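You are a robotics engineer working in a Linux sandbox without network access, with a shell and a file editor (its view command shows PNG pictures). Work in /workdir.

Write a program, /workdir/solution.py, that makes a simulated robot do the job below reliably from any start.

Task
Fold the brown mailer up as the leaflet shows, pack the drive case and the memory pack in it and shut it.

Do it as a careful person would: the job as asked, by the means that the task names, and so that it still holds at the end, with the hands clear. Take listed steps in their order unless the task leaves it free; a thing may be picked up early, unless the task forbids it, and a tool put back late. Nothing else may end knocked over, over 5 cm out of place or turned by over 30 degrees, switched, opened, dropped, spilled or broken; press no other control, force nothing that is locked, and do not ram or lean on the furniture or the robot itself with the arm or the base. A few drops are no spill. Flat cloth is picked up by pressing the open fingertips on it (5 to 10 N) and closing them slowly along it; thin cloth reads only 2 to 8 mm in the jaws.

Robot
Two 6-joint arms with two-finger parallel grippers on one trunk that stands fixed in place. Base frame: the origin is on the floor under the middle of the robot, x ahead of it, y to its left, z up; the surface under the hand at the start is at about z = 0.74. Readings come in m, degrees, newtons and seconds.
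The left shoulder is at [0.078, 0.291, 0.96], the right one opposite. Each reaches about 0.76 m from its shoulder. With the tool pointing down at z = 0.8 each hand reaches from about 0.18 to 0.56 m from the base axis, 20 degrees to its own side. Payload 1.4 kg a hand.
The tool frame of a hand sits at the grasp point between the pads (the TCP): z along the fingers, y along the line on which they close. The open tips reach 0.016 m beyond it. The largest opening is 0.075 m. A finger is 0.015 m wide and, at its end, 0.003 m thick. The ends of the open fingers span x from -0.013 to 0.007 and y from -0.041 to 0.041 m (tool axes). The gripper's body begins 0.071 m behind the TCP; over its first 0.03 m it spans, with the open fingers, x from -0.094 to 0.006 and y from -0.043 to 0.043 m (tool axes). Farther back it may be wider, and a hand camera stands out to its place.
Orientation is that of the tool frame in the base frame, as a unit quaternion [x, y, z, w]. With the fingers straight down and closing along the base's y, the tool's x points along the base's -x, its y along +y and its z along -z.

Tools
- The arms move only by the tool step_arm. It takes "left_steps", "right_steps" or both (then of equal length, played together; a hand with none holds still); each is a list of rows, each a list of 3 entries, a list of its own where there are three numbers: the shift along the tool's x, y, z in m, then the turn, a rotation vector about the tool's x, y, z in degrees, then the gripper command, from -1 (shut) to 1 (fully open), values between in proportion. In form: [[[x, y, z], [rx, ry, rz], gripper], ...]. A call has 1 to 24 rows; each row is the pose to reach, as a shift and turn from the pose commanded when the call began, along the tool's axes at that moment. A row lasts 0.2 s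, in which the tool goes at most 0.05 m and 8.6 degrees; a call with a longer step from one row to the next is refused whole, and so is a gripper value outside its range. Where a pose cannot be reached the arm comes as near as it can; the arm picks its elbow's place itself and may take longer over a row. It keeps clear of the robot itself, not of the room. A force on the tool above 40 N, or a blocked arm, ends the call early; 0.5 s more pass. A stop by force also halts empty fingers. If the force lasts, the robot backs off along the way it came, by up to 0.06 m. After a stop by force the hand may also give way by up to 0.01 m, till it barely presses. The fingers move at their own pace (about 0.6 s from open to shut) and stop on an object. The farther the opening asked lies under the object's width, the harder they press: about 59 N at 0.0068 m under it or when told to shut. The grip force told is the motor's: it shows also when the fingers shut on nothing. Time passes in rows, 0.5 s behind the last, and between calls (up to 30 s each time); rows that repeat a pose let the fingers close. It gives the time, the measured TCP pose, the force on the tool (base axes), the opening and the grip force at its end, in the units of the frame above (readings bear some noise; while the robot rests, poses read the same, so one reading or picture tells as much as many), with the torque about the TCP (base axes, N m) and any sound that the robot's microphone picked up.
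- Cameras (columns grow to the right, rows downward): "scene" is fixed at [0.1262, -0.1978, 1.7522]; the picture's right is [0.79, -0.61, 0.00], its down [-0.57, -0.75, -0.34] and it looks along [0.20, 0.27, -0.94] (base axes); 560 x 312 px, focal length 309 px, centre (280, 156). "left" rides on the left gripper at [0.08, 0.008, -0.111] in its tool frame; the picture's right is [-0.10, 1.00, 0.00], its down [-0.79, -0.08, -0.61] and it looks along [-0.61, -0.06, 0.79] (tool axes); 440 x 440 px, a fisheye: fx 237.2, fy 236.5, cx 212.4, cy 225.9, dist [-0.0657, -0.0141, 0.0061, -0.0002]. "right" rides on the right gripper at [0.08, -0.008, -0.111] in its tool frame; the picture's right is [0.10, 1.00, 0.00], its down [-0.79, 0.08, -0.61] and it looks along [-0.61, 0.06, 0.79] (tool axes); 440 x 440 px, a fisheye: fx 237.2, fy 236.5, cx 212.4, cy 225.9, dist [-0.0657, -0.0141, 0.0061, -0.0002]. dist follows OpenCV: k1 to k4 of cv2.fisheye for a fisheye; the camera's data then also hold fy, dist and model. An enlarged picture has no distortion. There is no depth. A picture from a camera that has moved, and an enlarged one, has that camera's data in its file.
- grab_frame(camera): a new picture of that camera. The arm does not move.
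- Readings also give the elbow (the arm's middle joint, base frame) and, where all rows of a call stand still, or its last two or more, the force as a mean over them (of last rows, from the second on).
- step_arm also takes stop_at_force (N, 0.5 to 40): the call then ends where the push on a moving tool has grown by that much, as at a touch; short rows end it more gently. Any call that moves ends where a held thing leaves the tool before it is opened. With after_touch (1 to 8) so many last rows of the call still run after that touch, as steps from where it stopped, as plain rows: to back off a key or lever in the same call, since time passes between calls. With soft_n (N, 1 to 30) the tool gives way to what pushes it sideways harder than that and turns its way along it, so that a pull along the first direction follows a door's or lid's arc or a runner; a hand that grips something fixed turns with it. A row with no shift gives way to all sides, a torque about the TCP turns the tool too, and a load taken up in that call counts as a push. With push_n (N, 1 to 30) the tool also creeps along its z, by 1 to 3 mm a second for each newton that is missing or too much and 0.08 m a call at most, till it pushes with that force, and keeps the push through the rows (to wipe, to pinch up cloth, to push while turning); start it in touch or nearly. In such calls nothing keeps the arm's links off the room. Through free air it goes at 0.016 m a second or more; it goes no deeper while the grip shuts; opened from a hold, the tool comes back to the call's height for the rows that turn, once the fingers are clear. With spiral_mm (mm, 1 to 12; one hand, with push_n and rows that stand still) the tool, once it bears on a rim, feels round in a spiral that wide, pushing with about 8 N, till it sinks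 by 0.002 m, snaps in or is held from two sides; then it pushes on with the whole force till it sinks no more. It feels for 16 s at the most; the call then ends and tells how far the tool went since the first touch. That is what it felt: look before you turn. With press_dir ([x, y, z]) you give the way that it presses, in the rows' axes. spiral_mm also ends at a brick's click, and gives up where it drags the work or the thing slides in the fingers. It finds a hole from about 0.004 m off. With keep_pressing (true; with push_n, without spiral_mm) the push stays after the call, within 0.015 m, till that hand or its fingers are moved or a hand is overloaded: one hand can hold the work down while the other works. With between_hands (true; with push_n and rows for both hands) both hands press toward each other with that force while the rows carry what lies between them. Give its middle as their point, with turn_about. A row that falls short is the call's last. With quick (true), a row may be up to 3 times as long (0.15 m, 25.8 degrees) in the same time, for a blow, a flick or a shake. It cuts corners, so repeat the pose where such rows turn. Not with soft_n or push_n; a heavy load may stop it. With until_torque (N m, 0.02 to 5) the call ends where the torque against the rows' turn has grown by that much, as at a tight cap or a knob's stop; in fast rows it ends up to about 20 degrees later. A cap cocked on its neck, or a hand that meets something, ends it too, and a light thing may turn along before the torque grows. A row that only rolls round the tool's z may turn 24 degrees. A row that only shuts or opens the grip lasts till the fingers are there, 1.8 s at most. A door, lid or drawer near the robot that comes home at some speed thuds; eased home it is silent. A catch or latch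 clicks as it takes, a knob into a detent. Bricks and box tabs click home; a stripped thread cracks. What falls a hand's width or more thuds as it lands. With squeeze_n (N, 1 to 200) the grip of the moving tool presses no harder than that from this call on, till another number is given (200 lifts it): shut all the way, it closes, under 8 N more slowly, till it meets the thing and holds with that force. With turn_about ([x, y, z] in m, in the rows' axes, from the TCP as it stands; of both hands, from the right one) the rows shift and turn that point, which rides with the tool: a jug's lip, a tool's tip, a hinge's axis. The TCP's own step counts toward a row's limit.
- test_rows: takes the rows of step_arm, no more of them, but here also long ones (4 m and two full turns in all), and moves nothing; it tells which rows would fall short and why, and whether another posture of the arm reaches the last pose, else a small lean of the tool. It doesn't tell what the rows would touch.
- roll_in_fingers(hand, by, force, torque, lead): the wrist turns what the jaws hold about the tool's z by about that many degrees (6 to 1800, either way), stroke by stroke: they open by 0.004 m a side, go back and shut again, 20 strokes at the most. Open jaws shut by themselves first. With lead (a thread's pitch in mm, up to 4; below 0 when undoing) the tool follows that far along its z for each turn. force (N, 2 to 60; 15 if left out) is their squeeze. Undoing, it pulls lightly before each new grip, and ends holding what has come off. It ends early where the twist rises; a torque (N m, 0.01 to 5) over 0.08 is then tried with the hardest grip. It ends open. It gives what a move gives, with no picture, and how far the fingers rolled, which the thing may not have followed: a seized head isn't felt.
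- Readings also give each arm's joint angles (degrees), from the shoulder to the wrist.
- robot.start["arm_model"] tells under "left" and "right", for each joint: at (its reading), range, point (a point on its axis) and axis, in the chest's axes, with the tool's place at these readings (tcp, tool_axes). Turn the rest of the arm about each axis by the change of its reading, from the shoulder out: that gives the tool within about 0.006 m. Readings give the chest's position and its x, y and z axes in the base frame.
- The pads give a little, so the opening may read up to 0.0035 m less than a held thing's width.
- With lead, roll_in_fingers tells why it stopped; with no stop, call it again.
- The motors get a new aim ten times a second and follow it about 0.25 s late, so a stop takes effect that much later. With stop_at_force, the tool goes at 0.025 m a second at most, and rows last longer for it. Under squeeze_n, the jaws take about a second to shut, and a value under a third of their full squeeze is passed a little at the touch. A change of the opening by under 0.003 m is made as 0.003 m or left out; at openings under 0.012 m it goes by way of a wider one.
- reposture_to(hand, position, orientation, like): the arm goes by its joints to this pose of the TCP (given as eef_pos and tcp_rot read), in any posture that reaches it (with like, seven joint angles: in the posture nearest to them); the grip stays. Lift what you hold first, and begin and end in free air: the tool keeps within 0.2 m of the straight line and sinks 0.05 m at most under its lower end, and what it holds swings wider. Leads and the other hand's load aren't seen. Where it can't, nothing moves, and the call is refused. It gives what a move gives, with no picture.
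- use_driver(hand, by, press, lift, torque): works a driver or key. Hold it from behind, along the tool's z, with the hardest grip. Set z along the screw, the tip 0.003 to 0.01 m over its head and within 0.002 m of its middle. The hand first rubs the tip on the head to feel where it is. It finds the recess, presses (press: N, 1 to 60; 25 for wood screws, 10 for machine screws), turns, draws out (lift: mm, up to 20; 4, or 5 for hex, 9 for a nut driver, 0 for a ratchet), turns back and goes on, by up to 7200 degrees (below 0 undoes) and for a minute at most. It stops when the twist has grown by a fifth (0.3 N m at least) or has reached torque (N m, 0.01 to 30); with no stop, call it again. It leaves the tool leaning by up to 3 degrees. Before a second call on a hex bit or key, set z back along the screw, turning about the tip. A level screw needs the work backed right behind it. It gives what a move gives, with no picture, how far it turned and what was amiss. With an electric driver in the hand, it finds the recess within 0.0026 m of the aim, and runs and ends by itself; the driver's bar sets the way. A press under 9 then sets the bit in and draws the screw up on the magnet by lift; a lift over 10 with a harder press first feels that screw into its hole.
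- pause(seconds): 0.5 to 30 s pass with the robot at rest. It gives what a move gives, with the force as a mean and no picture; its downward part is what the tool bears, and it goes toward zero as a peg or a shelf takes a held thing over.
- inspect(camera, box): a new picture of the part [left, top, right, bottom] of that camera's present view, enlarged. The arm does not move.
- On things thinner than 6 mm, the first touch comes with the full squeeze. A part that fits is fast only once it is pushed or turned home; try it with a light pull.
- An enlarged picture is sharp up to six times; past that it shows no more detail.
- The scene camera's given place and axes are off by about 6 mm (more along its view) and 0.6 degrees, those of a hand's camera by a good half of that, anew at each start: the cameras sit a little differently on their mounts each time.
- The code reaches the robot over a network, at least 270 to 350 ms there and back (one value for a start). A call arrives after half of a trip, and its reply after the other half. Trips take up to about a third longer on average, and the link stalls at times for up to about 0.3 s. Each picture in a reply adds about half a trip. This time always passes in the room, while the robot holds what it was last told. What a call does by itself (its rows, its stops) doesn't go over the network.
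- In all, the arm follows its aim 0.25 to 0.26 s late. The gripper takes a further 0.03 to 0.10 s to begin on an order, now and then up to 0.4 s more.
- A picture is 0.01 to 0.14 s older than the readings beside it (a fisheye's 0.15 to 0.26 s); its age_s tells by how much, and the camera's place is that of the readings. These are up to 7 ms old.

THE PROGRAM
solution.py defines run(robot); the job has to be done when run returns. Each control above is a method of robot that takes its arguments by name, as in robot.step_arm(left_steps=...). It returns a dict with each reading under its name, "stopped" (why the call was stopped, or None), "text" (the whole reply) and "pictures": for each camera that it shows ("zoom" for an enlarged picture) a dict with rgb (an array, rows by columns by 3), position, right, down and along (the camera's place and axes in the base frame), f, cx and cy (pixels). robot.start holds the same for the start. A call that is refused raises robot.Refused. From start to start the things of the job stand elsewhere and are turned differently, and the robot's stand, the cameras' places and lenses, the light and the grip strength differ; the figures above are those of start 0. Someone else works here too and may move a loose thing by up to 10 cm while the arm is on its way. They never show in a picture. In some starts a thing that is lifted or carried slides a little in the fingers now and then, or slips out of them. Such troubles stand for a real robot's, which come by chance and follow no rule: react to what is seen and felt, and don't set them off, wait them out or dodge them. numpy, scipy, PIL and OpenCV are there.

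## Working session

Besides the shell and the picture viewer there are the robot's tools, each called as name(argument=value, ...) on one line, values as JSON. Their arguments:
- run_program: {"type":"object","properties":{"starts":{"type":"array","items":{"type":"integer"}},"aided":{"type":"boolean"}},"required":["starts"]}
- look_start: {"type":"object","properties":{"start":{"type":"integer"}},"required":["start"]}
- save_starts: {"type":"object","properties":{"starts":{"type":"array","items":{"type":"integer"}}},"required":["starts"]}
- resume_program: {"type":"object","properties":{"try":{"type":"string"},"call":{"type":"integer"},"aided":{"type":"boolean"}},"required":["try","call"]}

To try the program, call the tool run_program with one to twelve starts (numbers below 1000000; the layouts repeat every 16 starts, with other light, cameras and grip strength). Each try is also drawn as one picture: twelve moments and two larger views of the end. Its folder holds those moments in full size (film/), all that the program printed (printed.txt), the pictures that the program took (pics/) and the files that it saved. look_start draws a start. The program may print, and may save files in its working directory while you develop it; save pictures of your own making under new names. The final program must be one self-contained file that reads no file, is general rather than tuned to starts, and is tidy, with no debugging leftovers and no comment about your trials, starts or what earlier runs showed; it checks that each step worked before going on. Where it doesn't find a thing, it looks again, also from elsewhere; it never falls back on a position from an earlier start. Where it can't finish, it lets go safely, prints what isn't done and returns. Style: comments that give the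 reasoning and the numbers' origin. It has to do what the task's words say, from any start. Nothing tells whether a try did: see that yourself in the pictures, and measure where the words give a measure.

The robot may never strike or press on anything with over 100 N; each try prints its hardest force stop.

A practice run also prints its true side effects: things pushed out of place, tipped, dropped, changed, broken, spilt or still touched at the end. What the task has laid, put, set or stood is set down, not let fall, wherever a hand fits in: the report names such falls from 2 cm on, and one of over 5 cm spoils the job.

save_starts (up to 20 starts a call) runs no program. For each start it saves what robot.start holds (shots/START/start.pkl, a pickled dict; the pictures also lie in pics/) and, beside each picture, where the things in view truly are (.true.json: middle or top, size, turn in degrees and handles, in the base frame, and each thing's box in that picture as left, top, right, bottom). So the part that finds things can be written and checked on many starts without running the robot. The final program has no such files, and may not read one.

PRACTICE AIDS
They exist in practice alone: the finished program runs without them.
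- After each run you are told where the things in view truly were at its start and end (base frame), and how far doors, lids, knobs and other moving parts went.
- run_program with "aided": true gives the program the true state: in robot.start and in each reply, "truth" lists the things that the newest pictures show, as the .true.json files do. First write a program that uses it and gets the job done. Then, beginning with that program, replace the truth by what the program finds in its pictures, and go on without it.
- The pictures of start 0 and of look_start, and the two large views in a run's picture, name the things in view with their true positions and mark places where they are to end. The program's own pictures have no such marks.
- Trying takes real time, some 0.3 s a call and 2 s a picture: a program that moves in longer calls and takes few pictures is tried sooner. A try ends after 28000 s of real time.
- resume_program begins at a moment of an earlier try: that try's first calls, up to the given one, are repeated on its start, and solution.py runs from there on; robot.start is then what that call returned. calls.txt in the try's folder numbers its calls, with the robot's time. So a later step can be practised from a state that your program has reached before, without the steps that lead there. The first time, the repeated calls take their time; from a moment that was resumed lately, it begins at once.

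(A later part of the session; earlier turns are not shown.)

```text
truly, parts that move: brown mailer right back ear turns from 90 (shut) to 0 (open) degrees: 0 at the start, -21.1 to 150.5 on the way, 89.5 at the end; brown mailer right lid wing turns from 90 (shut) to 0 (open) degrees: 0 at the start, 0 to 149.8 on the way, 89 at the end; brown mailer back wall turns from 90 (shut) to 0 (open) degrees: -0 at the start, -0.1 to 145.4 on the way, 91.2 at the end; brown mailer right outer wall turns from 90 (shut) to 0 (open) degrees: -0 at the start, -0 to 90.4 on the way, 89.5 at the end; brown mailer lid turns from 90 (shut) to 0 (open) degrees: -0 at the start, -0.8 to 91.3 on the way, 91.3 at the end; brown mailer right wall top turns from 90 (shut) to 0 (open) degrees: 0 at the start, 0 to 98.4 on the way, 90.2 at the end; brown mailer right inner wall turns from 90 (shut) to 0 (open) degrees: 0 at the start, 0 to 110.6 on the way, 89.1 at the end; brown mailer tuck flap turns from 90 (shut) to 0 (open) degrees: -0 at the start, -1.7 to 125.9 on the way, 88.3 at the end
Trouble in making room round the mailer: stopped in row 6 (left hand): the held thing left the tool; the commanded pose is now the measured one.
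The mailer is folded, packed and shut.

start 138: the program ran to its end; ended at 942 s after 465 calls; force stops 0; side effects: none; picture: runs/097_start138/film.png
truly, at the start (base frame, m): brown mailer middle [0.337, 0.064, 0.741], turned -111.0 degrees; drive case middle [0.361, 0.39, 0.748], turned -6.0 degrees; brown mailer inside top [0.341, 0.062, 0.743], turned -111.0 degrees; memory pack middle [0.409, -0.26, 0.748], turned 80.0 degrees; brown mailer right outer wall middle [0.293, -0.052, 0.741], turned to -0.0 degrees (shut 90.0, open 0.0); brown mailer right wall top middle [0.281, -0.084, 0.741], turned to 0.0 degrees (shut 90.0, open 0.0); brown mailer right inner wall middle [0.269, -0.115, 0.741], turned to 0.0 degrees (shut 90.0, open 0.0); brown mailer right front ear middle [0.219, -0.013, 0.741], turned to -0.0 degrees (shut 90.0, open 0.0); brown mailer right back ear middle [0.375, -0.072, 0.741], turned to 0.0 degrees (shut 90.0, open 0.0); brown mailer front wall middle [0.258, 0.094, 0.741], turned to 0.0 degrees (shut 90.0, open 0.0); brown mailer back wall middle [0.416, 0.034, 0.741], turned to -0.0 degrees (shut 90.0, open 0.0); brown mailer right lid wing middle [0.457, -0.093, 0.741], turned to 0.0 degrees (shut 90.0, open 0.0); brown mailer left front ear middle [0.3, 0.2, 0.741], turned to -0.0 degrees (shut 90.0, open 0.0); brown mailer left inner wall middle [0.405, 0.242, 0.741], turned to 0.0 degrees (shut 90.0, open 0.0); brown mailer left wall top middle [0.393, 0.211, 0.741], turned to 0.0 degrees (shut 90.0, open 0.0); brown mailer left outer wall middle [0.381, 0.18, 0.741], turned to -0.0 degrees (shut 90.0, open 0.0)
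truly, at the end (base frame, m): brown mailer right wall top middle [0.427, -0.092, 0.802], turned to 91.3 degrees (shut 90.0, open 0.0); brown mailer right outer wall middle [0.427, -0.095, 0.772], turned to 89.5 degrees (shut 90.0, open 0.0); brown mailer right lid wing middle [0.427, -0.084, 0.778], turned to 89.3 degrees (shut 90.0, open 0.0); brown mailer right inner wall middle [0.427, -0.088, 0.772], turned to 88.0 degrees (shut 90.0, open 0.0); brown mailer left wall top middle [0.42, 0.088, 0.802], turned to 92.3 degrees (shut 90.0, open 0.0); brown mailer left outer wall middle [0.42, 0.092, 0.772], turned to 89.6 degrees (shut 90.0, open 0.0); brown mailer left inner wall middle [0.42, 0.085, 0.772], turned to 87.0 degrees (shut 90.0, open 0.0); brown mailer left lid wing middle [0.421, 0.081, 0.778], turned to 89.0 degrees (shut 90.0, open 0.0); brown mailer lid middle [0.424, -0.002, 0.8], turned to 91.3 degrees (shut 90.0, open 0.0); brown mailer back wall middle [0.477, 0.0, 0.772], turned to 91.2 degrees (shut 90.0, open 0.0); brown mailer tuck flap middle [0.372, -0.004, 0.771], turned to 88.3 degrees (shut 90.0, open 0.0); brown mailer front wall middle [0.369, -0.004, 0.772], turned to 89.2 degrees (shut 90.0, open 0.0); mailer leaflet middle [0.747, 0.03, 0.873], turned -89.0 degrees
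truly, parts that move: brown mailer right outer wall turns from 90 (shut) to 0 (open) degrees: -0 at the start, -0 to 90.4 on the way, 89.5 at the end; brown mailer right wall top turns from 90 (shut) to 0 (open) degrees: 0 at the start, -0.1 to 99.4 on the way, 91.3 at the end; brown mailer right inner wall turns from 90 (shut) to 0 (open) degrees: 0 at the start, -0.1 to 110.7 on the way, 88 at the end; brown mailer right front ear turns from 90 (shut) to 0 (open) degrees: -0 at the start, -27.9 to 140.7 on the way, 89.5 at the end; brown mailer right back ear turns from 90 (shut) to 0 (open) degrees: 0 at the start, -23.6 to 147 on the way, 89.5 at the end; brown mailer front wall turns from 90 (shut) to 0 (open) degrees: 0 at the start, 0 to 146.5 on the way, 89.2 at the end; brown mailer back wall turns from 90 (shut) to 0 (open) degrees: -0 at the start, -0.1 to 146.3 on the way, 91.2 at the end; brown mailer right lid wing turns from 90 (shut) to 0 (open) degrees: 0 at the start, 0 to 150.4 on the way, 89.3 at the end
The mailer is folded, packed and shut.

start 139: the program ran to its end; ended at 921 s after 461 calls; force stops 0; side effects: none; picture: runs/097_start139/film.png
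truly, at the start (base frame, m): brown mailer middle [0.366, -0.09, 0.741], turned -58.0 degrees; drive case middle [0.458, 0.315, 0.748], turned 44.0 degrees; brown mailer inside top [0.37, -0.087, 0.743], turned -58.0 degrees; memory pack middle [0.424, -0.356, 0.748], turned -37.0 degrees; brown mailer left inner wall middle [0.265, 0.072, 0.741], turned to 0.0 degrees (shut 90.0, open 0.0); brown mailer left wall top middle [0.283, 0.044, 0.741], turned to 0.0 degrees (shut 90.0, open 0.0); brown mailer left back ear middle [0.377, 0.051, 0.741], turned to 0.0 degrees (shut 90.0, open 0.0); brown mailer left outer wall middle [0.301, 0.016, 0.741], turned to -0.0 degrees (shut 90.0, open 0.0); brown mailer left lid wing middle [0.453, 0.088, 0.741], turned to 0.0 degrees (shut 90.0, open 0.0); brown mailer left front ear middle [0.236, -0.037, 0.741], turned to -0.0 degrees (shut 90.0, open 0.0); brown mailer back wall middle [0.438, -0.045, 0.741], turned to -0.0 degrees (shut 90.0, open 0.0); brown mailer lid middle [0.508, -0.001, 0.741], turned to -0.0 degrees (shut 90.0, open 0.0); brown mailer front wall middle [0.295, -0.134, 0.741], turned to 0.0 degrees (shut 90.0, open 0.0); brown mailer tuck flap middle [0.576, 0.041, 0.741], turned to -0.0 degrees (shut 90.0, open 0.0); brown mailer right back ear middle [0.497, -0.142, 0.741], turned to 0.0 degrees (shut 90.0, open 0.0); brown mailer right lid wing middle [0.564, -0.089, 0.741], turned to 0.0 degrees (shut 90.0, open 0.0)
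truly, at the end (base frame, m): brown mailer right wall top middle [0.425, -0.092, 0.802], turned to 91.4 degrees (shut 90.0, open 0.0); brown mailer right outer wall middle [0.425, -0.095, 0.772], turned to 89.5 degrees (shut 90.0, open 0.0); brown mailer right lid wing middle [0.426, -0.084, 0.778], turned to 89.7 degrees (shut 90.0, open 0.0); brown mailer left wall top middle [0.425, 0.088, 0.802], turned to 93.7 degrees (shut 90.0, open 0.0); brown mailer left outer wall middle [0.425, 0.092, 0.772], turned to 89.6 degrees (shut 90.0, open 0.0); brown mailer left inner wall middle [0.425, 0.085, 0.772], turned to 85.6 degrees (shut 90.0, open 0.0); brown mailer left lid wing middle [0.426, 0.081, 0.778], turned to 89.0 degrees (shut 90.0, open 0.0); brown mailer lid middle [0.425, -0.002, 0.8], turned to 91.3 degrees (shut 90.0, open 0.0); brown mailer back wall middle [0.478, -0.002, 0.772], turned to 91.2 degrees (shut 90.0, open 0.0); brown mailer tuck flap middle [0.374, -0.002, 0.771], turned to 88.3 degrees (shut 90.0, open 0.0); brown mailer front wall middle [0.371, -0.002, 0.772], turned to 89.2 degrees (shut 90.0, open 0.0); mailer leaflet middle [0.792, 0.071, 0.873], turned -85.0 degrees
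truly, parts that move: brown mailer left inner wall turns from 90 (shut) to 0 (open) degrees: 0 at the start, 0 to 107.6 on the way, 85.6 at the end; brown mailer left wall top turns from 90 (shut) to 0 (open) degrees: 0 at the start, 0 to 97.7 on the way, 93.7 at the end; brown mailer left back ear turns from 90 (shut) to 0 (open) degrees: 0 at the start, -21 to 141.3 on the way, 89.5 at the end; brown mailer left outer wall turns from 90 (shut) to 0 (open) degrees: -0 at the start, -0.1 to 90.5 on the way, 89.6 at the end; brown mailer left lid wing turns from 90 (shut) to 0 (open) degrees: 0 at the start, 0 to 152.1 on the way, 89 at the end; brown mailer left front ear turns from 90 (shut) to 0 (open) degrees: -0 at the start, -25.4 to 140.1 on the way, 89.5 at the end; brown mailer back wall turns from 90 (shut) to 0 (open) degrees: -0 at the start, -0.1 to 145.3 on the way, 91.2 at the end; brown mailer lid turns from 90 (shut) to 0 (open) degrees: -0 at the start, -2.5 to 91.3 on the way, 91.3 at the end
The mailer is folded, packed and shut.

start 141: the program ran to its end; ended at 961 s after 473 calls; force stops 0; side effects: none; picture: runs/097_start141/film.png
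truly, at the start (base frame, m): brown mailer middle [0.335, 0.01, 0.741], turned -63.0 degrees; drive case middle [0.351, 0.369, 0.748], turned 11.0 degrees; brown mailer inside top [0.339, 0.012, 0.743], turned -63.0 degrees; memory pack middle [0.344, -0.303, 0.748], turned 70.0 degrees; brown mailer right front ear middle [0.312, -0.129, 0.741], turned to -0.0 degrees (shut 90.0, open 0.0); brown mailer right wall top middle [0.406, -0.131, 0.741], turned to 0.0 degrees (shut 90.0, open 0.0); brown mailer right inner wall middle [0.421, -0.161, 0.741], turned to 0.0 degrees (shut 90.0, open 0.0); brown mailer right outer wall middle [0.391, -0.101, 0.741], turned to -0.0 degrees (shut 90.0, open 0.0); brown mailer left outer wall middle [0.28, 0.121, 0.741], turned to -0.0 degrees (shut 90.0, open 0.0); brown mailer left wall top middle [0.265, 0.151, 0.741], turned to 0.0 degrees (shut 90.0, open 0.0); brown mailer left back ear middle [0.359, 0.149, 0.741], turned to 0.0 degrees (shut 90.0, open 0.0); brown mailer left inner wall middle [0.25, 0.181, 0.741], turned to 0.0 degrees (shut 90.0, open 0.0); brown mailer right back ear middle [0.461, -0.055, 0.741], turned to 0.0 degrees (shut 90.0, open 0.0); brown mailer left front ear middle [0.21, 0.074, 0.741], turned to -0.0 degrees (shut 90.0, open 0.0); brown mailer front wall middle [0.26, -0.028, 0.741], turned to 0.0 degrees (shut 90.0, open 0.0); brown mailer back wall middle [0.411, 0.048, 0.741], turned to -0.0 degrees (shut 90.0, open 0.0)
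truly, at the end (base frame, m): brown mailer right wall top middle [0.421, -0.084, 0.802], turned to 91.5 degrees (shut 90.0, open 0.0); brown mailer right outer wall middle [0.421, -0.087, 0.772], turned to 89.5 degrees (shut 90.0, open 0.0); brown mailer right lid wing middle [0.422, -0.076, 0.778], turned to 89.2 degrees (shut 90.0, open 0.0); brown mailer left wall top middle [0.419, 0.097, 0.802], turned to 92.8 degrees (shut 90.0, open 0.0); brown mailer left outer wall middle [0.419, 0.1, 0.772], turned to 89.6 degrees (shut 90.0, open 0.0); brown mailer left inner wall middle [0.419, 0.093, 0.772], turned to 86.6 degrees (shut 90.0, open 0.0); brown mailer left lid wing middle [0.42, 0.089, 0.778], turned to 89.2 degrees (shut 90.0, open 0.0); brown mailer lid middle [0.42, 0.006, 0.8], turned to 91.3 degrees (shut 90.0, open 0.0); brown mailer back wall middle [0.473, 0.007, 0.772], turned to 91.2 degrees (shut 90.0, open 0.0); brown mailer tuck flap middle [0.369, 0.006, 0.771], turned to 88.3 degrees (shut 90.0, open 0.0); brown mailer front wall middle [0.366, 0.006, 0.772], turned to 89.2 degrees (shut 90.0, open 0.0); mailer leaflet middle [0.732, 0.102, 0.873], turned -91.0 degrees
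truly, parts that move: brown mailer right front ear turns from 90 (shut) to 0 (open) degrees: -0 at the start, -26.3 to 142.2 on the way, 89.5 at the end; brown mailer right wall top turns from 90 (shut) to 0 (open) degrees: 0 at the start, 0 to 100 on the way, 91.5 at the end; brown mailer right inner wall turns from 90 (shut) to 0 (open) degrees: 0 at the start, -0.1 to 107 on the way, 87.8 at the end; brown mailer right outer wall turns from 90 (shut) to 0 (open) degrees: -0 at the start, -0 to 90.4 on the way, 89.5 at the end; brown mailer left outer wall turns from 90 (shut) to 0 (open) degrees: -0 at the start, -0.1 to 90.4 on the way, 89.6 at the end; brown mailer left wall top turns from 90 (shut) to 0 (open) degrees: 0 at the start, 0 to 98.1 on the way, 92.8 at the end; brown mailer left back ear turns from 90 (shut) to 0 (open) degrees: 0 at the start, -24.4 to 142.4 on the way, 89.5 at the end; brown mailer left inner wall turns from 90 (shut) to 0 (open) degrees: 0 at the start, 0 to 109.8 on the way, 86.6 at the end
The mailer is folded, packed and shut.
```

```bash
cd /workdir; cp -r dev/src dev/src_097; cut -c1-250 runs/097_start129/out.txt; cat dev/src/44_survey.py dev/src/60_calib.py; ls runs/097_start129/pics
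```

```text
l 0 l 0 l 0 l 0 l 0 l 0 l 0 Calibrating again: the hand's camera did not find the flat mailer.
l 0 l 0 l 0 l 0 l 0 l 0 l 0 Calibrating again: the hand's camera did not find the flat mailer.
l 0 l 0 l 0 l 0 l 0 l 0 l 0 Calibrating again: the hand's camera did not find the flat mailer.
Nothing is done: the arms could not be calibrated on the flat mailer.
# ------------------------------------------------------------------ finding things on the table

class Plan:
    """A top view of a part of the table, `cell` mm to the pixel; rows go with x, columns with y."""

    def __init__(self, middle=(520, 0), half=(440, 680), cell=4.0):
        self.cell, self.corner = cell, np.subtract(middle, half)
        self.shape = tuple(int(2 * h / cell) + 1 for h in half)
        self.xy = self.corner + cell * np.moveaxis(np.indices(self.shape), 0, 2)

    def lay(self, view, image, height=0.0):
        """What `image` of that view shows at this height over the table; zero where it is hidden."""
        P = np.c_[self.xy.reshape(-1, 2), np.full(self.shape, TABLE + height).ravel()]
        return view.sample(np.float32(image) * view.open, view.project(P)).reshape(self.shape)

    def cover(self, outlines, frame=np.eye(4)):
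        """The cells inside polygons that are given in `frame`."""
        mask = np.zeros(self.shape, np.uint8)
        for outline in outlines:
            xy = apply(frame, np.c_[outline, np.zeros(len(outline))])[:, :2]
            cv2.fillPoly(mask, [np.int32(np.round((xy - self.corner)[:, ::-1] / self.cell * 16))], 1, shift=4)
        return mask > 0

    def distance(self, mask):
        """How far each cell is from the mask."""
        return cv2.distanceTransform(np.uint8(~mask), cv2.DIST_L2, 5) * self.cell

    def match(self, evidence, outlines, turns, allowed=True):
        """Where a shape best covers evidence of +1 and is ringed by -1; the score is 1 at best."""
        radius = max(np.hypot(*np.transpose(o)).max() for o in outlines) + 20
        stencil = Plan((0, 0), [np.ceil(radius / self.cell) * self.cell] * 2, self.cell)
        scores = []
        for turn in turns:
            inside = stencil.cover(outlines, on_table(0, 0, turn))
            ring = ~inside & (stencil.distance(inside) < 14)
            template = np.float32(inside / inside.sum() - ring / ring.sum()) / 2
            scores.append(cv2.filter2D(evidence, -1, template, borderType=cv2.BORDER_CONSTANT) * allowed)
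        scores = np.array(scores)
        k, i, j = np.nonzero(scores >= scores.max() - 0.015)    # the peak is flat: take its middle
        places = np.c_[self.xy[i, j], np.asarray(turns)[k]]
        best = places[scores[k, i, j].argmax()]
        off = places - best
        off[:, 2] = wrap(off[:, 2], 180)
        return best + off[np.abs(off).max(1) < 15].mean(0), scores.max()


BLANK = [panel[3] for panel in PANELS.values()]


def rectangle(x0, x1, y0, y1):
    return [(x0, y0), (x1, y0), (x1, y1), (x0, y1)]


def find_blank(view):
    """The flat blank's rough place, and the match's score."""
    plan = Plan()
    return plan.match(plan.lay(view, 1.0 * view.card - view.mat), BLANK, range(-180, 180, 4))


class Table:
    """Where the mat ends, and where the leaflet stands on it."""

    def __init__(self, views, blank):
        self.plan = plan = Plan()
        votes = sum(plan.lay(view, view.mat) for view in views)
        green = cv2.morphologyEx(np.uint8(votes > 0.7), cv2.MORPH_OPEN, np.ones((5, 5)))
        hull = cv2.convexHull(np.float32(plan.xy[largest_blob(green | plan.cover(BLANK, blank))]))
        self.top = plan.cover([hull[:, 0]])
        self.inside = plan.distance(~self.top)
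        # The leaflet is the largest patch of the top in which no camera sees the mat or the blank.
        covered = self.top & (green == 0) & (plan.distance(plan.cover(BLANK, blank)) > 8)
        leaflet = largest_blob(cv2.morphologyEx(np.uint8(covered), cv2.MORPH_OPEN, np.ones((7, 7))))
        self.leaflet = plan.distance(leaflet)
        columns = np.nonzero(leaflet.any(0))[0][::3]
        foot = plan.xy[leaflet.argmax(0)[columns], columns]
        # Its sheet rises 255 mm while it leans back by 155.
        self.points = np.concatenate([np.c_[foot + (155 * f, 0), np.full(len(foot), TABLE + 255 * f)]
                                      for f in np.linspace(0, 1, 22)])

    def behind(self, view):
        """Where the view has the mat for its background."""
        rim = max(cv2.findContours(np.uint8(self.inside > 6), cv2.RETR_EXTERNAL, cv2.CHAIN_APPROX_NONE)[0], key=len)
        xy, mask = self.plan.xy[rim[:, 0, 1], rim[:, 0, 0]], np.zeros(view.open.shape, np.uint8)
        cv2.fillPoly(mask, [np.int32(view.project(np.c_[xy, np.full(len(xy), TABLE)]).clip(-9e3, 9e3))], 1)
        cv2.fillConvexPoly(mask, cv2.convexHull(np.int32(view.project(self.points).clip(-9e3, 9e3))), 0)
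        return mask > 0

    def at(self, image, P):
        """Values of one of the plan's images under the points P."""
        cells = (np.atleast_2d(P)[:, :2] - self.plan.corner) / self.plan.cell
        return map_coordinates(image, cells.T, order=1)


def largest_blob(mask):
    _, labels, stats, _ = cv2.connectedComponentsWithStats(np.uint8(mask))
    return labels == 1 + np.argmax(np.r_[stats[1:, cv2.CC_STAT_AREA], 0])


class Item:
    """A thing to pack: its size, and its place as x, y and the direction of its long side."""

    def __init__(self, name, size, white, squeeze, turn, lean, roll):
        self.name, self.size, self.white, self.place = name, np.array(size, float), white, None
        self.in_hand = self.packed = None   # its points in the hand that carries it; its place in the mailer
        self.squeeze = squeeze              # N: ample for its weight, and light enough for a carton
        self.turn = turn                    # of its long side in the mailer
        self.lean, self.roll = lean, roll   # of the fingers along and across it, so that the hand fits in
        self.outline = rectangle(*np.outer(size[:2], (-0.5, 0.5)).ravel())

    def points(self):
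        a, b, c = self.size
        return apply(on_table(*self.place), grid((-a / 2, a / 2), (-b / 2, b / 2), (0, c), step=16))

    def evidence(self, view):
        """For each pixel, 1 if it can show the item and -1 if it shows mat or card."""
        ground = view.card | view.mat & ~view.bright
        return np.float32(np.where(ground, -1, view.bright == self.white) * (view.light > 30) * view.open)

    def contrast(self, view, image, frame):
        """How well the rim of the item's top, about the origin of `frame`, lies on edges of the picture."""
        P, way = (np.c_[a, np.zeros(len(a))] for a in along_edges([self.outline + self.outline[:1]], 2))
        way = way @ frame[:3, :3].T
        uv, n = view.across(apply(frame, P), way, cross(way, Z))
        jump = sum(np.abs(view.sample(layer, uv + n) - view.sample(layer, uv - n)) for layer in image)
        return (jump / (jump + 0.15) * view.sample(np.float32(view.open), uv)).sum()

    def find(self, view, plan, allowed=True, level=0.0, turns=None):
        """The item's place in the plan and the match's score, which is 0.7 to 0.9 where it shows well."""
        turns = np.arange(-90, 90, 1.5 * plan.cell) if turns is None else turns
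        place, score = plan.match(plan.lay(view, self.evidence(view), level + 0.8 * self.size[2]),
                                  [self.outline], turns, allowed)
        # The item's sides are lost in its shadow; only the rim of its top is sharp.
        image = np.log(view.light + 20), view.brown
        for step in (1, 0.5):
            for axis in rot(Z, place[2]).T[[1, 2, 0]]:
                place = max((place + k * step * axis for k in range(-5, 6)),
                            key=lambda x: self.contrast(view, image, shifted(on_table(*x), (level + self.size[2]) * Z)))
        return place, score


# ------------------------------------------------------------------ calibration

def fly(rig, goals):
    """Take arms straight to poses that lie well above everything on the table."""
    rig.move({arm: [row[0] for row in swing(arm, arm.goal, arm.aim, T, 35)[0]] + [T]
              for arm, T in goals.items()})


def park(rig, *arms):
    fly(rig, {arm: hand((280, 430 * arm.side, 960), 0) for arm in arms})


def look_down(rig, arm):
    """A hand's picture of the middle of the table, from high above."""
    fly(rig, {arm: hand((340, 60 * arm.side, 940), -30 * arm.side)})
    return rig.look(arm)


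def spot_blank(rig):
    """The flat blank's rough place. If the scene camera does not show it well, the hands look."""
    park(rig, *rig.arms)
    place, score = find_blank(rig.overview())
    for arm in rig.arms:
        if score < 0.55:        # a blank in full view scores 0.7 to 0.8
            place, score = max((place, score), find_blank(look_down(rig, arm)), key=lambda found: found[1])
            park(rig, arm)
    require(score > 0.4, "the flat mailer was not found")
    return place


def sight_blank(view, place, widely):
    """The camera's pose in the blank's frame, its information, and the edge points that agree."""
    guess = inv(on_table(*place)) @ view.camera
    tilts = [(0, 0), (4, 0), (-4, 0), (0, 4), (0, -4)] if widely else [(0, 0)]
    return max((camera_from_blank(view, guess @ twist(np.array([0, 0, 0, a, b, 0]) * DEG))
                for a, b in tilts), key=lambda fit: fit[2])


def calibrate(rig, place):
    """Picture the flat blank from several postures of each arm and fit the arms' errors.

    Returns the blank's place and the pictures, with their cameras' poses set right.
    """
    sights, seats, views = [], {}, []
    middle, spread = apply(on_table(*place), (60, 0, 0)), np.array([12, 12, 1.])
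    for arm in rig.arms:
        s, own = arm.side, []
        # (x and y from the blank's middle, height, heading, lean, toward), as for the left arm
        for dx, dy, z, heading, lean, toward in (
                (-90, 120, 130, -50, 0, 0), (-120, 20, 70, -10, 25, 0), (-60, 150, 60, -110, 35, -90),
                (10, 110, 70, -130, 20, -100), (-20, 30, 70, -70, 20, -30), (-130, -40, 70, 30, 30, -40),
                (-80, 80, 100, 10, 20, -100)):
            # Where the blank lies too near or too far, the posture moves toward the table's middle.
            poses = [hand(middle + f * ((430, 30 * s, TABLE) - middle) + (dx, s * dy, z + 20 * f),
                          s * heading, lean, s * toward) for f in (0, 0.3, 0.6, 1)]
            poses = [T for T in poses if arm.angles_for(T, arm.aim)[1] < 1 and gap_to_stand(T) > 15]
            if not poses:
                print("skip", arm.name, dx, dy)  # dbg
                continue
            fly(rig, {arm: poses[0]})
            view = rig.look(arm)
            camera, info, count = sight_blank(view, place, not own)
            print(arm.name[0], count, end=' ')  # dbg
            if count > 100:
                own.append(view)
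                sights.append((arm, view.q, view.way, camera, info))
                if len(own) == 1:
                    place = fit_arms(rig.arms, sights, seats, place, spread)[0]
        park(rig, arm)
        require(len(own) >= 4, "the hand's camera did not find the flat mailer")
        seats[arm] = seat_from_fingers(arm, own)
        views += own
    place, misfit = fit_arms(rig.arms, sights, seats, place, spread)
    print("calibration", place, misfit.reshape(-1, 6).std(0), np.abs(misfit).max().round(1))  # dbg
    for arm in rig.arms:
        arm.goal = arm.true_pose(arm.aim)
    for view in views:
        view.camera = view.arm.true_pose(view.q, view.way) @ view.arm.camera_seat()
    return place, views


def confirm(rig, place):
    """Check that nobody moved the blank between the sights, and set the scene camera right by it.

    Returns that camera's pictures, with each arm in turn out of its way.
    """
    views, best = [], 120       # rim points; the whole blank gives about 300
    for arm in rig.arms:
        now, count = place_flat([look_down(rig, arm)], place)
        print('confirm', now - place, count)  # dbg
        require(count > 100 and np.hypot(*(now - place)[:2]) < 5, "the mailer was moved")
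        view = rig.overview(Mailer(place).points())
        camera, _, count = sight_blank(view, place, False)
        print('scene', count, gap(stated_pose(view.lens), on_table(*place) @ camera) / np.r_[1, 1, 1, [DEG] * 3])  # dbg
        if count > best:
            best, rig.scene_fix = count, on_table(*place) @ camera @ inv(stated_pose(view.lens))
        views.append(rig.overview())
        park(rig, arm)
    return views


def survey(rig):
    """Find the blank, calibrate arms and cameras on it, and map the table."""
    for _ in range(3):
        try:
            place, views = calibrate(rig, spot_blank(rig))
            views += confirm(rig, place)
            surveyed(place, views)  # dbg
            return Mailer(place), Table(views, on_table(*place))
        except Failed as why:
            print(f"Calibrating again: {why}.")
            for arm in rig.arms:
                arm.error = Arm.USUAL.copy()
                arm.goal = arm.true_pose(arm.aim)
    raise Failed("the arms could not be calibrated on the flat mailer")


000_left.json
000_left.png
000_right.json
000_right.png
000_scene.json
000_scene.png
002_scene.json
002_scene.png
004_left.json
004_left.png
007_left.json
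007_left.png
009_left.json
009_left.png
012_left.json
012_left.png
014_left.json
014_left.png
017_left.json
017_left.png
019_left.json
019_left.png
023_scene.json
023_scene.png
025_left.json
025_left.png
028_left.json
028_left.png
030_left.json
030_left.png
033_left.json
033_left.png
035_left.json
035_left.png
038_left.json
038_left.png
040_left.json
040_left.png
044_scene.json
044_scene.png
046_left.json
046_left.png
049_left.json
049_left.png
051_left.json
051_left.png
054_left.json
054_left.png
056_left.json
056_left.png
059_left.json
059_left.png
061_left.json
061_left.png
```

```bash
cd /workdir && ls runs/097_start129 runs/097_start129/pics | head -80 && cat runs/097_start129/out.txt | head -60 && cat dev/src/60_calib.py
```

```text
runs/097_start129:
calls.txt
film
film.png
log.txt
out.txt
pics
printed.txt
solution.py

runs/097_start129/pics:
000_left.json
000_left.png
000_right.json
000_right.png
000_scene.json
000_scene.png
002_scene.json
002_scene.png
004_left.json
004_left.png
007_left.json
007_left.png
009_left.json
009_left.png
012_left.json
012_left.png
014_left.json
014_left.png
017_left.json
017_left.png
019_left.json
019_left.png
023_scene.json
023_scene.png
025_left.json
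025_left.png
028_left.json
028_left.png
030_left.json
030_left.png
033_left.json
033_left.png
035_left.json
035_left.png
038_left.json
038_left.png
040_left.json
040_left.png
044_scene.json
044_scene.png
046_left.json
046_left.png
049_left.json
049_left.png
051_left.json
051_left.png
054_left.json
054_left.png
056_left.json
056_left.png
059_left.json
059_left.png
061_left.json
061_left.png
l 0 l 0 l 0 l 0 l 0 l 0 l 0 Calibrating again: the hand's camera did not find the flat mailer.
l 0 l 0 l 0 l 0 l 0 l 0 l 0 Calibrating again: the hand's camera did not find the flat mailer.
l 0 l 0 l 0 l 0 l 0 l 0 l 0 Calibrating again: the hand's camera did not find the flat mailer.
Nothing is done: the arms could not be calibrated on the flat mailer.
# ------------------------------------------------------------------ calibration

def fly(rig, goals):
    """Take arms straight to poses that lie well above everything on the table."""
    rig.move({arm: [row[0] for row in swing(arm, arm.goal, arm.aim, T, 35)[0]] + [T]
              for arm, T in goals.items()})


def park(rig, *arms):
    fly(rig, {arm: hand((280, 430 * arm.side, 960), 0) for arm in arms})


def look_down(rig, arm):
    """A hand's picture of the middle of the table, from high above."""
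    fly(rig, {arm: hand((340, 60 * arm.side, 940), -30 * arm.side)})
    return rig.look(arm)


def spot_blank(rig):
    """The flat blank's rough place. If the scene camera does not show it well, the hands look."""
    park(rig, *rig.arms)
    place, score = find_blank(rig.overview())
    for arm in rig.arms:
        if score < 0.55:        # a blank in full view scores 0.7 to 0.8
            place, score = max((place, score), find_blank(look_down(rig, arm)), key=lambda found: found[1])
            park(rig, arm)
    require(score > 0.4, "the flat mailer was not found")
    return place


def sight_blank(view, place, widely):
    """The camera's pose in the blank's frame, its information, and the edge points that agree."""
    guess = inv(on_table(*place)) @ view.camera
    tilts = [(0, 0), (4, 0), (-4, 0), (0, 4), (0, -4)] if widely else [(0, 0)]
    return max((camera_from_blank(view, guess @ twist(np.array([0, 0, 0, a, b, 0]) * DEG))
                for a, b in tilts), key=lambda fit: fit[2])


def calibrate(rig, place):
    """Picture the flat blank from several postures of each arm and fit the arms' errors.

    Returns the blank's place and the pictures, with their cameras' poses set right.
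    """
    sights, seats, views = [], {}, []
    middle, spread = apply(on_table(*place), (60, 0, 0)), np.array([12, 12, 1.])
    for arm in rig.arms:
        s, own = arm.side, []
        # (x and y from the blank's middle, height, heading, lean, toward), as for the left arm
        for dx, dy, z, heading, lean, toward in (
                (-90, 120, 130, -50, 0, 0), (-120, 20, 70, -10, 25, 0), (-60, 150, 60, -110, 35, -90),
                (10, 110, 70, -130, 20, -100), (-20, 30, 70, -70, 20, -30), (-130, -40, 70, 30, 30, -40),
                (-80, 80, 100, 10, 20, -100)):
            # Where the blank lies too near or too far, the posture moves toward the table's middle.
            poses = [hand(middle + f * ((430, 30 * s, TABLE) - middle) + (dx, s * dy, z + 20 * f),
                          s * heading, lean, s * toward) for f in (0, 0.3, 0.6, 1)]
            poses = [T for T in poses if arm.angles_for(T, arm.aim)[1] < 1 and gap_to_stand(T) > 15]
            if not poses:
                print("skip", arm.name, dx, dy)  # dbg
                continue
            fly(rig, {arm: poses[0]})
            view = rig.look(arm)
            camera, info, count = sight_blank(view, place, not own)
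            print(arm.name[0], count, end=' ')  # dbg
            if count > 100:
                own.append(view)
                sights.append((arm, view.q, view.way, camera, info))
                if len(own) == 1:
                    place = fit_arms(rig.arms, sights, seats, place, spread)[0]
        park(rig, arm)
        require(len(own) >= 4, "the hand's camera did not find the flat mailer")
        seats[arm] = seat_from_fingers(arm, own)
        views += own
    place, misfit = fit_arms(rig.arms, sights, seats, place, spread)
    print("calibration", place, misfit.reshape(-1, 6).std(0), np.abs(misfit).max().round(1))  # dbg
    for arm in rig.arms:
        arm.goal = arm.true_pose(arm.aim)
    for view in views:
        view.camera = view.arm.true_pose(view.q, view.way) @ view.arm.camera_seat()
    return place, views


def confirm(rig, place):
    """Check that nobody moved the blank between the sights, and set the scene camera right by it.

    Returns that camera's pictures, with each arm in turn out of its way.
    """
    views, best = [], 120       # rim points; the whole blank gives about 300
    for arm in rig.arms:
        now, count = place_flat([look_down(rig, arm)], place)
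        print('confirm', now - place, count)  # dbg
        require(count > 100 and np.hypot(*(now - place)[:2]) < 5, "the mailer was moved")
        view = rig.overview(Mailer(place).points())
        camera, _, count = sight_blank(view, place, False)
        print('scene', count, gap(stated_pose(view.lens), on_table(*place) @ camera) / np.r_[1, 1, 1, [DEG] * 3])  # dbg
        if count > best:
            best, rig.scene_fix = count, on_table(*place) @ camera @ inv(stated_pose(view.lens))
        views.append(rig.overview())
        park(rig, arm)
    return views


def survey(rig):
    """Find the blank, calibrate arms and cameras on it, and map the table."""
    for _ in range(3):
        try:
            place, views = calibrate(rig, spot_blank(rig))
            views += confirm(rig, place)
            surveyed(place, views)  # dbg
            return Mailer(place), Table(views, on_table(*place))
        except Failed as why:
            print(f"Calibrating again: {why}.")
            for arm in rig.arms:
                arm.error = Arm.USUAL.copy()
                arm.goal = arm.true_pose(arm.aim)
    raise Failed("the arms could not be calibrated on the flat mailer")
```

```bash
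cd /workdir && cat dev/src/30_view.py dev/src/40_mailer.py
```

```text
# ------------------------------------------------------------------ pictures

TIP = 16.0      # the fingertips end this far beyond the tool's origin


def stated_pose(picture):
    axes = np.array([picture["right"], picture["down"], picture["along"]], float).T
    return pose(np.array(picture["position"]) * 1000, Rotation.from_matrix(axes).as_matrix())


class View:
    """A picture with its lens and the best known pose of its camera."""

    def __init__(self, picture, camera=None):
        self.lens, self.rgb = picture, np.asarray(picture["rgb"])
        self.camera = stated_pose(picture) if camera is None else camera
        smooth = cv2.GaussianBlur(self.rgb.astype(np.float32), (0, 0), 0.6)
        self.light = smooth.sum(2)
        self.red = smooth[..., 0] - smooth[..., 1]      # above zero on card, below on the mat
        # Colours are judged against the green mat, which cancels each camera's cast. In log red
        # and log blue over green, grey things then read (0.33, 0.2) and the card (0.5, -0.08).
        tint = np.log((smooth[..., ::2] + 4) / (smooth[..., 1:2] + 4))
        green = (tint[..., 0] < -0.15) & (tint[..., 1] < -0.08)
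        green[0, 0] = True
        r, b = np.moveaxis(tint - (np.median(tint[green], 0) if green.mean() > 0.01 else (-.31, -.24)), 2, 0)
        self.brown, self.mat = r - b, np.hypot(r, b) < 0.13
        self.card = (r > 0.33) & (r - b > 0.4)
        self.grey = (np.hypot(r - 0.33, b - 0.2) < 0.17) & (self.light > 30)
        # Brightness is judged against the mat nearby, as the light is uneven.
        weight, window = np.float32(self.mat + 0.02), (len(r) // 5,) * 2
        level = np.float32(np.where(self.mat, self.light, np.median(self.light[green])))
        self.bright = self.light > 1.25 * cv2.blur(level * weight, window) / cv2.blur(weight, window)
        self.open = np.ones(r.shape, bool)              # where the robot does not hide the room

    def project(self, P, camera=None):
        lens = self.lens
        x, y, z = apply(inv(self.camera if camera is None else camera), np.atleast_2d(P)).T
        if "dist" in lens:
            r, k = np.hypot(x, y), lens["dist"]
            a = np.arctan2(r, z)
            a2 = a * a
            s = a * (1 + a2 * (k[0] + a2 * (k[1] + a2 * (k[2] + a2 * k[3])))) / (r + 1e-9)
        else:
            s = 1 / np.maximum(z, 1e-3)
        return np.c_[lens["cx"] + lens["f"] * x * s, lens["cy"] + lens.get("fy", lens["f"]) * y * s]

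    @staticmethod
    def sample(image, uv):
        """Values at picture coordinates, in which a pixel's middle is at 0.5."""
        return map_coordinates(image, [uv[..., 1] - .5, uv[..., 0] - .5], order=1, cval=0)

    def across(self, P, way, out, camera=None):
        """Where edge points appear, and the normal of the edge there on the side of `out`."""
        uv = self.project(P, camera)
        t = self.project(P + way, camera) - uv
        n = unit(np.c_[t[:, 1], -t[:, 0]] + 1e-9)
        return uv, n * np.sign(((self.project(P + out, camera) - uv) * n).sum(1))[:, None]


def strongest_step(profile, allowed, offsets, least):
    """Place of the steepest allowed fall in each profile, sampled every half pixel."""
    fall = profile[:, 4:-8] - profile[:, 8:-4]
    offsets = offsets[6:-6]
    score = np.where(allowed, fall, 0) * (1 - 0.3 * (offsets / offsets[-1]) ** 2)
    rows, k = np.arange(len(fall)), score.argmax(1)
    found = (score[rows, k] > least) & (k > 0) & (k < len(offsets) - 1)
    k = np.clip(k, 1, len(offsets) - 2)
    a, b, c = fall[rows, k - 1], fall[rows, k], fall[rows, k + 1]
    return offsets[k] + 0.5 * np.clip((a - c) / np.minimum(2 * (a - 2 * b + c), -1e-6), -1, 1), found


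def card_edges(view, uv, n, reach):
    """How far along n from uv brown card gives way to green mat, and where it does at all."""
    offsets = np.arange(-reach - 3, reach + 3.01, 0.5)
    at = uv[:, None] + offsets[None, :, None] * n[:, None]
    red = view.sample(view.red, at)
    hue = red / (view.sample(view.light, at) + 60)
    return strongest_step(red, (hue[:, :-12] > 0.02) & (hue[:, 12:] < -0.025), offsets, 10)


def finger_edges(view, uv, n, reach):
    """The same for a dark finger against anything lighter."""
    offsets = np.arange(-reach - 3, reach + 3.01, 0.5)
    light = view.sample(view.light, uv[:, None] + offsets[None, :, None] * n[:, None])
    return strongest_step(-light, light[:, :-12] < 0.75 * light[:, 12:], offsets, 25)


def solve_robust(residual, x, steps, pull, scale, rounds=4):
    """Gauss-Newton that lets residuals far over `scale` go.

    `pull` is the prior as (mean, spread). Returns the solution, its information matrix and
    the residuals.
    """
    mean, spread = pull
    for _ in range(rounds):
        r = residual(x)
        J = np.array([(residual(x + d) - r) / d.sum() for d in np.diag(steps)]).T
        weighted = J / (scale ** 2 + r ** 2)[:, None]
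        info = weighted.T @ J
        x = x - np.linalg.solve(info + np.diag(spread ** -2.0),
                                weighted.T @ r + (x - mean) / spread ** 2)
    return x, info, residual(x)


# ------------------------------------------------------------------ the mailer

# The mailer's frame lies under the middle of its floor: x toward the lid, y to the left, z up.
# Sizes were measured on rectified pictures of the flat blank.
THICK = 2.8


def mirrored(half):
    return half + [(x, -y) for x, y in reversed(half)]


def make_panels():
    """name: (parent, a point of the crease, the crease's axis, outline in the flat blank)."""
    ear = [(57.3, 90), (57.3, 135.8), (61.2, 139.8), (97, 139.8), (111.2, 114.8), (112.7, 90)]
    panels = {
        "floor": (None, None, -Y, mirrored([(-54, 93), (54, 93)])),
        "front": ("floor", (-54, 0), Y, mirrored(
            [(-104, 1), (-105.5, 5.5), (-109.5, 9.5), (-115, 11), (-115, 90.2), (-54, 90.2)])),
        "back": ("floor", (54, 0), -Y, mirrored([(54, 90.2), (115.2, 90.2)])),
        "lid": ("back", (115.2, 0), -Y, mirrored([(115.2, 82.3), (219.5, 82.3)])),
        "flap": ("lid", (219.5, 0), -Y, mirrored(
            [(219.5, 77.3), (252, 77.3), (260, 75.7), (267.6, 70.5), (272, 63.3), (273.7, 55.5)])),
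    }
    for s in (1, -1):
        for name, parent, y, outline in (
                ("front ear", "front", 90, [(-x, y) for x, y in reversed(ear)]),
                ("back ear", "back", 90, ear),
                ("outer", "floor", 93, [(-55.4, 93), (-55.4, 154.4), (55.4, 154.4), (55.4, 93)]),
                ("top", ("outer", s), 154.2, [(-51.3, 154.2), (-51, 161), (51, 161), (51.3, 154.2)]),
                ("inner", ("top", s), 161, [(-51, 161), (-48.2, 219.8), (48.2, 219.8), (51, 161)]),
                ("wing", "lid", 82, [(118, 82), (119, 90.5), (123, 99.6), (128.4, 107.4),
                                     (136.9, 116.1), (148.6, 125.4), (162, 133.7), (194.3, 133.7),
                                     (212.7, 82)])):
            panels[name, s] = (parent, (0, s * y), s * X, [(x, s * y) for x, y in outline[::s]])
    return panels


PANELS = make_panels()


class Mailer:
    """Where the mailer lies and how far each crease is folded (degrees; 90 in the shut box)."""

    def __init__(self, place):
        self.place = np.array(place, float)         # x, y, and the turn about z in degrees
        self.fold = dict.fromkeys(PANELS, 0.0)
        self.pivot = -54.0      # the floor's own "fold" is its tilt about the line x = pivot

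    @property
    def frame(self):
        return on_table(*self.place)

    def hand(self, side, at, heading, lean=0.0, toward=0.0, point=(0, 0, TIP), roll=0.0):
        """As hand(), in the mailer's frame and with the tool's `point` at `at`.

        The figures are those for the left side; on the right (side -1) all is mirrored.
        """
        T = pose(np.multiply(at, (1, side, 1)), rot(-Y, roll)) @ hand(0 * Z, side * heading, lean, side * toward)
        return self.frame @ T @ pose(TIP * Z - np.multiply(point, (1, side, 1)))

    def panel_poses(self, changes=None, frame=None):
        """For each panel, the pose that takes points of the flat blank to where they are now."""
        fold = {**self.fold, **(changes or {})}
        poses, base = {}, self.frame if frame is None else frame
        for name, (parent, at, axis, _) in PANELS.items():
            R = spin(axis * fold[name] * DEG)
            at = np.array([*at, THICK / 2]) if parent else self.pivot * X
            poses[name] = poses.get(parent, base) @ pose(at - R @ at, R)
        return poses

    def points(self):
        """Points all over the card as it stands."""
        return np.concatenate([apply(T, SHEETS[name]) for name, T in self.panel_poses().items()])


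def sheet_points(outline, step=7.0):
    corners = np.float32(outline)
    filling = [p for p in grid(*zip(corners.min(0), corners.max(0)), step=step)
               if cv2.pointPolygonTest(corners, tuple(map(float, p)), False) > 0]
    P = np.array([*filling, *along_edges([outline + outline[:1]], step)[0]])
    return np.c_[P, np.full(len(P), THICK / 2)]


SHEETS = {name: sheet_points(panel[3]) for name, panel in PANELS.items()}


def rim_samples(step=4.0):
    """Points on the flat blank's rim, the way the rim runs there, and its outward normal."""
    solids = [np.float32(p[3]) for p in PANELS.values()]
    points, ways = along_edges([p[3] + p[3][:1] for p in PANELS.values()], step)
    out = np.c_[-ways[:, 1], ways[:, 0]]
    free = [all(cv2.pointPolygonTest(s, tuple(p + n * d), False) < 0 for s in solids for d in (1, 4))
            for p, n in zip(points, out)]
    return tuple(np.c_[a[free], np.zeros(sum(free))] for a in (points, ways, out))


RIM = rim_samples()
POSE_STEPS = np.r_[[1e-2] * 3, [1e-4] * 3]


def rim_targets(view, camera, reach):
    """Rim points of the flat blank, seen from `camera` in its frame, and the edges found."""
    P, way, out = RIM
    turned_away = ((camera[:3, 3] - P) * out).sum(1) < 0    # then the upper corner is the outline
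    P = P + np.outer(turned_away * THICK, Z)
    uv, n = view.across(P, way, out, camera)
    shift, found = card_edges(view, uv, n, reach)
    return P[found], n[found], ((uv * n).sum(1) + shift)[found]


def camera_from_blank(view, camera, reaches=(24, 16, 10, 6, 4, 3, 3)):
    """The camera's pose in the flat blank's frame, its information matrix, and the fit's count."""
    info, count = np.zeros((6, 6)), 0
    for reach in reaches:
        P, n, target = rim_targets(view, camera, reach)
        if len(P) < 30:
            return camera, info, 0
        x, info, r = solve_robust(
            lambda x: (view.project(P, camera @ twist(x)) * n).sum(1) - target, np.zeros(6),
            POSE_STEPS, (np.zeros(6), np.r_[[8] * 3, [4 * DEG] * 3]), max(0.5, reach / 6), 3)
        camera, count = camera @ twist(x), int((np.abs(r) < 0.7).sum())
    return camera, info, count


def finger_outline():
    """Points on the outline of the open fingers, as the hand's own camera sees it (tool frame)."""
    lines = (((6.1, 2.45, 13), (6.1, 6.35, -9), 6, Y), ((6.1, 8.65, -16), (6.1, 20.8, -45), 6, Y),
             ((-13.1, 0, 9), (-35.9, 0, -25), 10, -Y), ((6.1, 0.8, 15.5), (6.1, 1.2, 15.5), 3, Z))
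    rows = [(p * (1, s, 1), unit(np.subtract(b, a)) * (1, s, 1), out * (1, s, 1))
            for s in (1, -1) for a, b, n, out in lines for p in np.linspace(a, b, n) + 38.1 * Y]
    return tuple(np.array(column) for column in zip(*rows))


def seat_from_fingers(arm, views):
    """The camera's seat error from pictures of the wide open fingers, with its information."""
    P, way, out = finger_outline()
    x, prior = np.zeros(6), (np.zeros(6), Arm.SPREAD[Arm.SEAT])
    for reach in (12, 6, 3, 2, 2):
        uv, n = views[0].across(P, way, out, arm.mount @ twist(x))
        shifts = np.ma.array([np.ma.array(shift, mask=~found) for shift, found in
                              (finger_edges(view, uv, n, reach) for view in views)])
        shift = np.ma.median(shifts, 0)
        ok, target = ~np.ma.getmaskarray(shift), (uv * n).sum(1) + shift.filled(0)
        x, info, _ = solve_robust(
            lambda x: ((views[0].project(P, arm.mount @ twist(x)) * n).sum(1) - target)[ok],
            x, POSE_STEPS, prior, max(0.4, reach / 6))
    return x, info


def whitener(info, floor):
    """Matrix that scales a 6-vector by its uncertainty: that of `info`, plus `floor`."""
    cover = np.linalg.inv(info + np.diag(1e-4 / floor ** 2)) + np.diag(floor ** 2)
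    return np.linalg.cholesky(np.linalg.inv(cover)).T


def fit_arms(arms, sights, seats, place, place_spread):
    """Fit both arms' errors and the blank's place to sights of the flat blank.

    A sight is (arm, motor angles, ways, camera pose in the blank's frame, information).
    """
    size = len(Arm.USUAL)
    floor = np.r_[[.3] * 3, [.06 * DEG] * 3]        # what the model of the arm leaves unexplained
    rows = [(arm, q, way, arm.weight_torques(q), inv(camera), whitener(info, floor))
            for arm, q, way, camera, info in sights]

    def residual(x):
        errors = {arm: x[3 + i * size:3 + (i + 1) * size] for i, arm in enumerate(arms)}
        to_blank, r = inv(on_table(*x[:3])), []
        for arm, q, way, torque, from_seen, white in rows:
            e = errors[arm]
            D = from_seen @ to_blank @ arm.true_pose(q, way, e, torque) @ arm.camera_seat(e)
            r.append(white @ gap(np.eye(4), D))
        for arm, (seat, info) in seats.items():
            r.append(whitener(info, floor / 3) @ (errors[arm][Arm.SEAT] - seat))
        return np.concatenate(r) / 3        # so that the robust fit lets go from 3 sigma on

    spread = np.r_[place_spread, np.tile(Arm.SPREAD, len(arms))]
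    prior = np.r_[place, np.tile(Arm.USUAL, len(arms))], 3 * spread
    x = np.concatenate([place] + [arm.error for arm in arms])
    for scale in (30, 4, 1):
        x, _, r = solve_robust(lambda x: residual(x) / scale, x, spread / 100,
                               (prior[0], prior[1] * scale), 1, 1 if scale > 1 else 2)
    for i, arm in enumerate(arms):
        arm.error = x[3 + i * size:3 + (i + 1) * size]
    return x[:3], 3 * r


def place_flat(views, place, reaches=(14, 8, 4, 3)):
    """The flat blank's place from calibrated views, and how many rim points bear it out."""
    place = np.array(place, float)
    for reach in reaches:
        seen = [(v, *rim_targets(v, inv(on_table(*place)) @ v.camera, reach)) for v in views]
        place, _, r = solve_robust(
            lambda x: np.concatenate([(v.project(apply(on_table(*x), P)) * n).sum(1) - target
                                      for v, P, n, target in seen]),
            place, np.full(3, 1e-2), (place, np.array([20, 20, 10.])), max(0.7, reach / 5), 3)
    return place, int((np.abs(r) < 1.5).sum())
```

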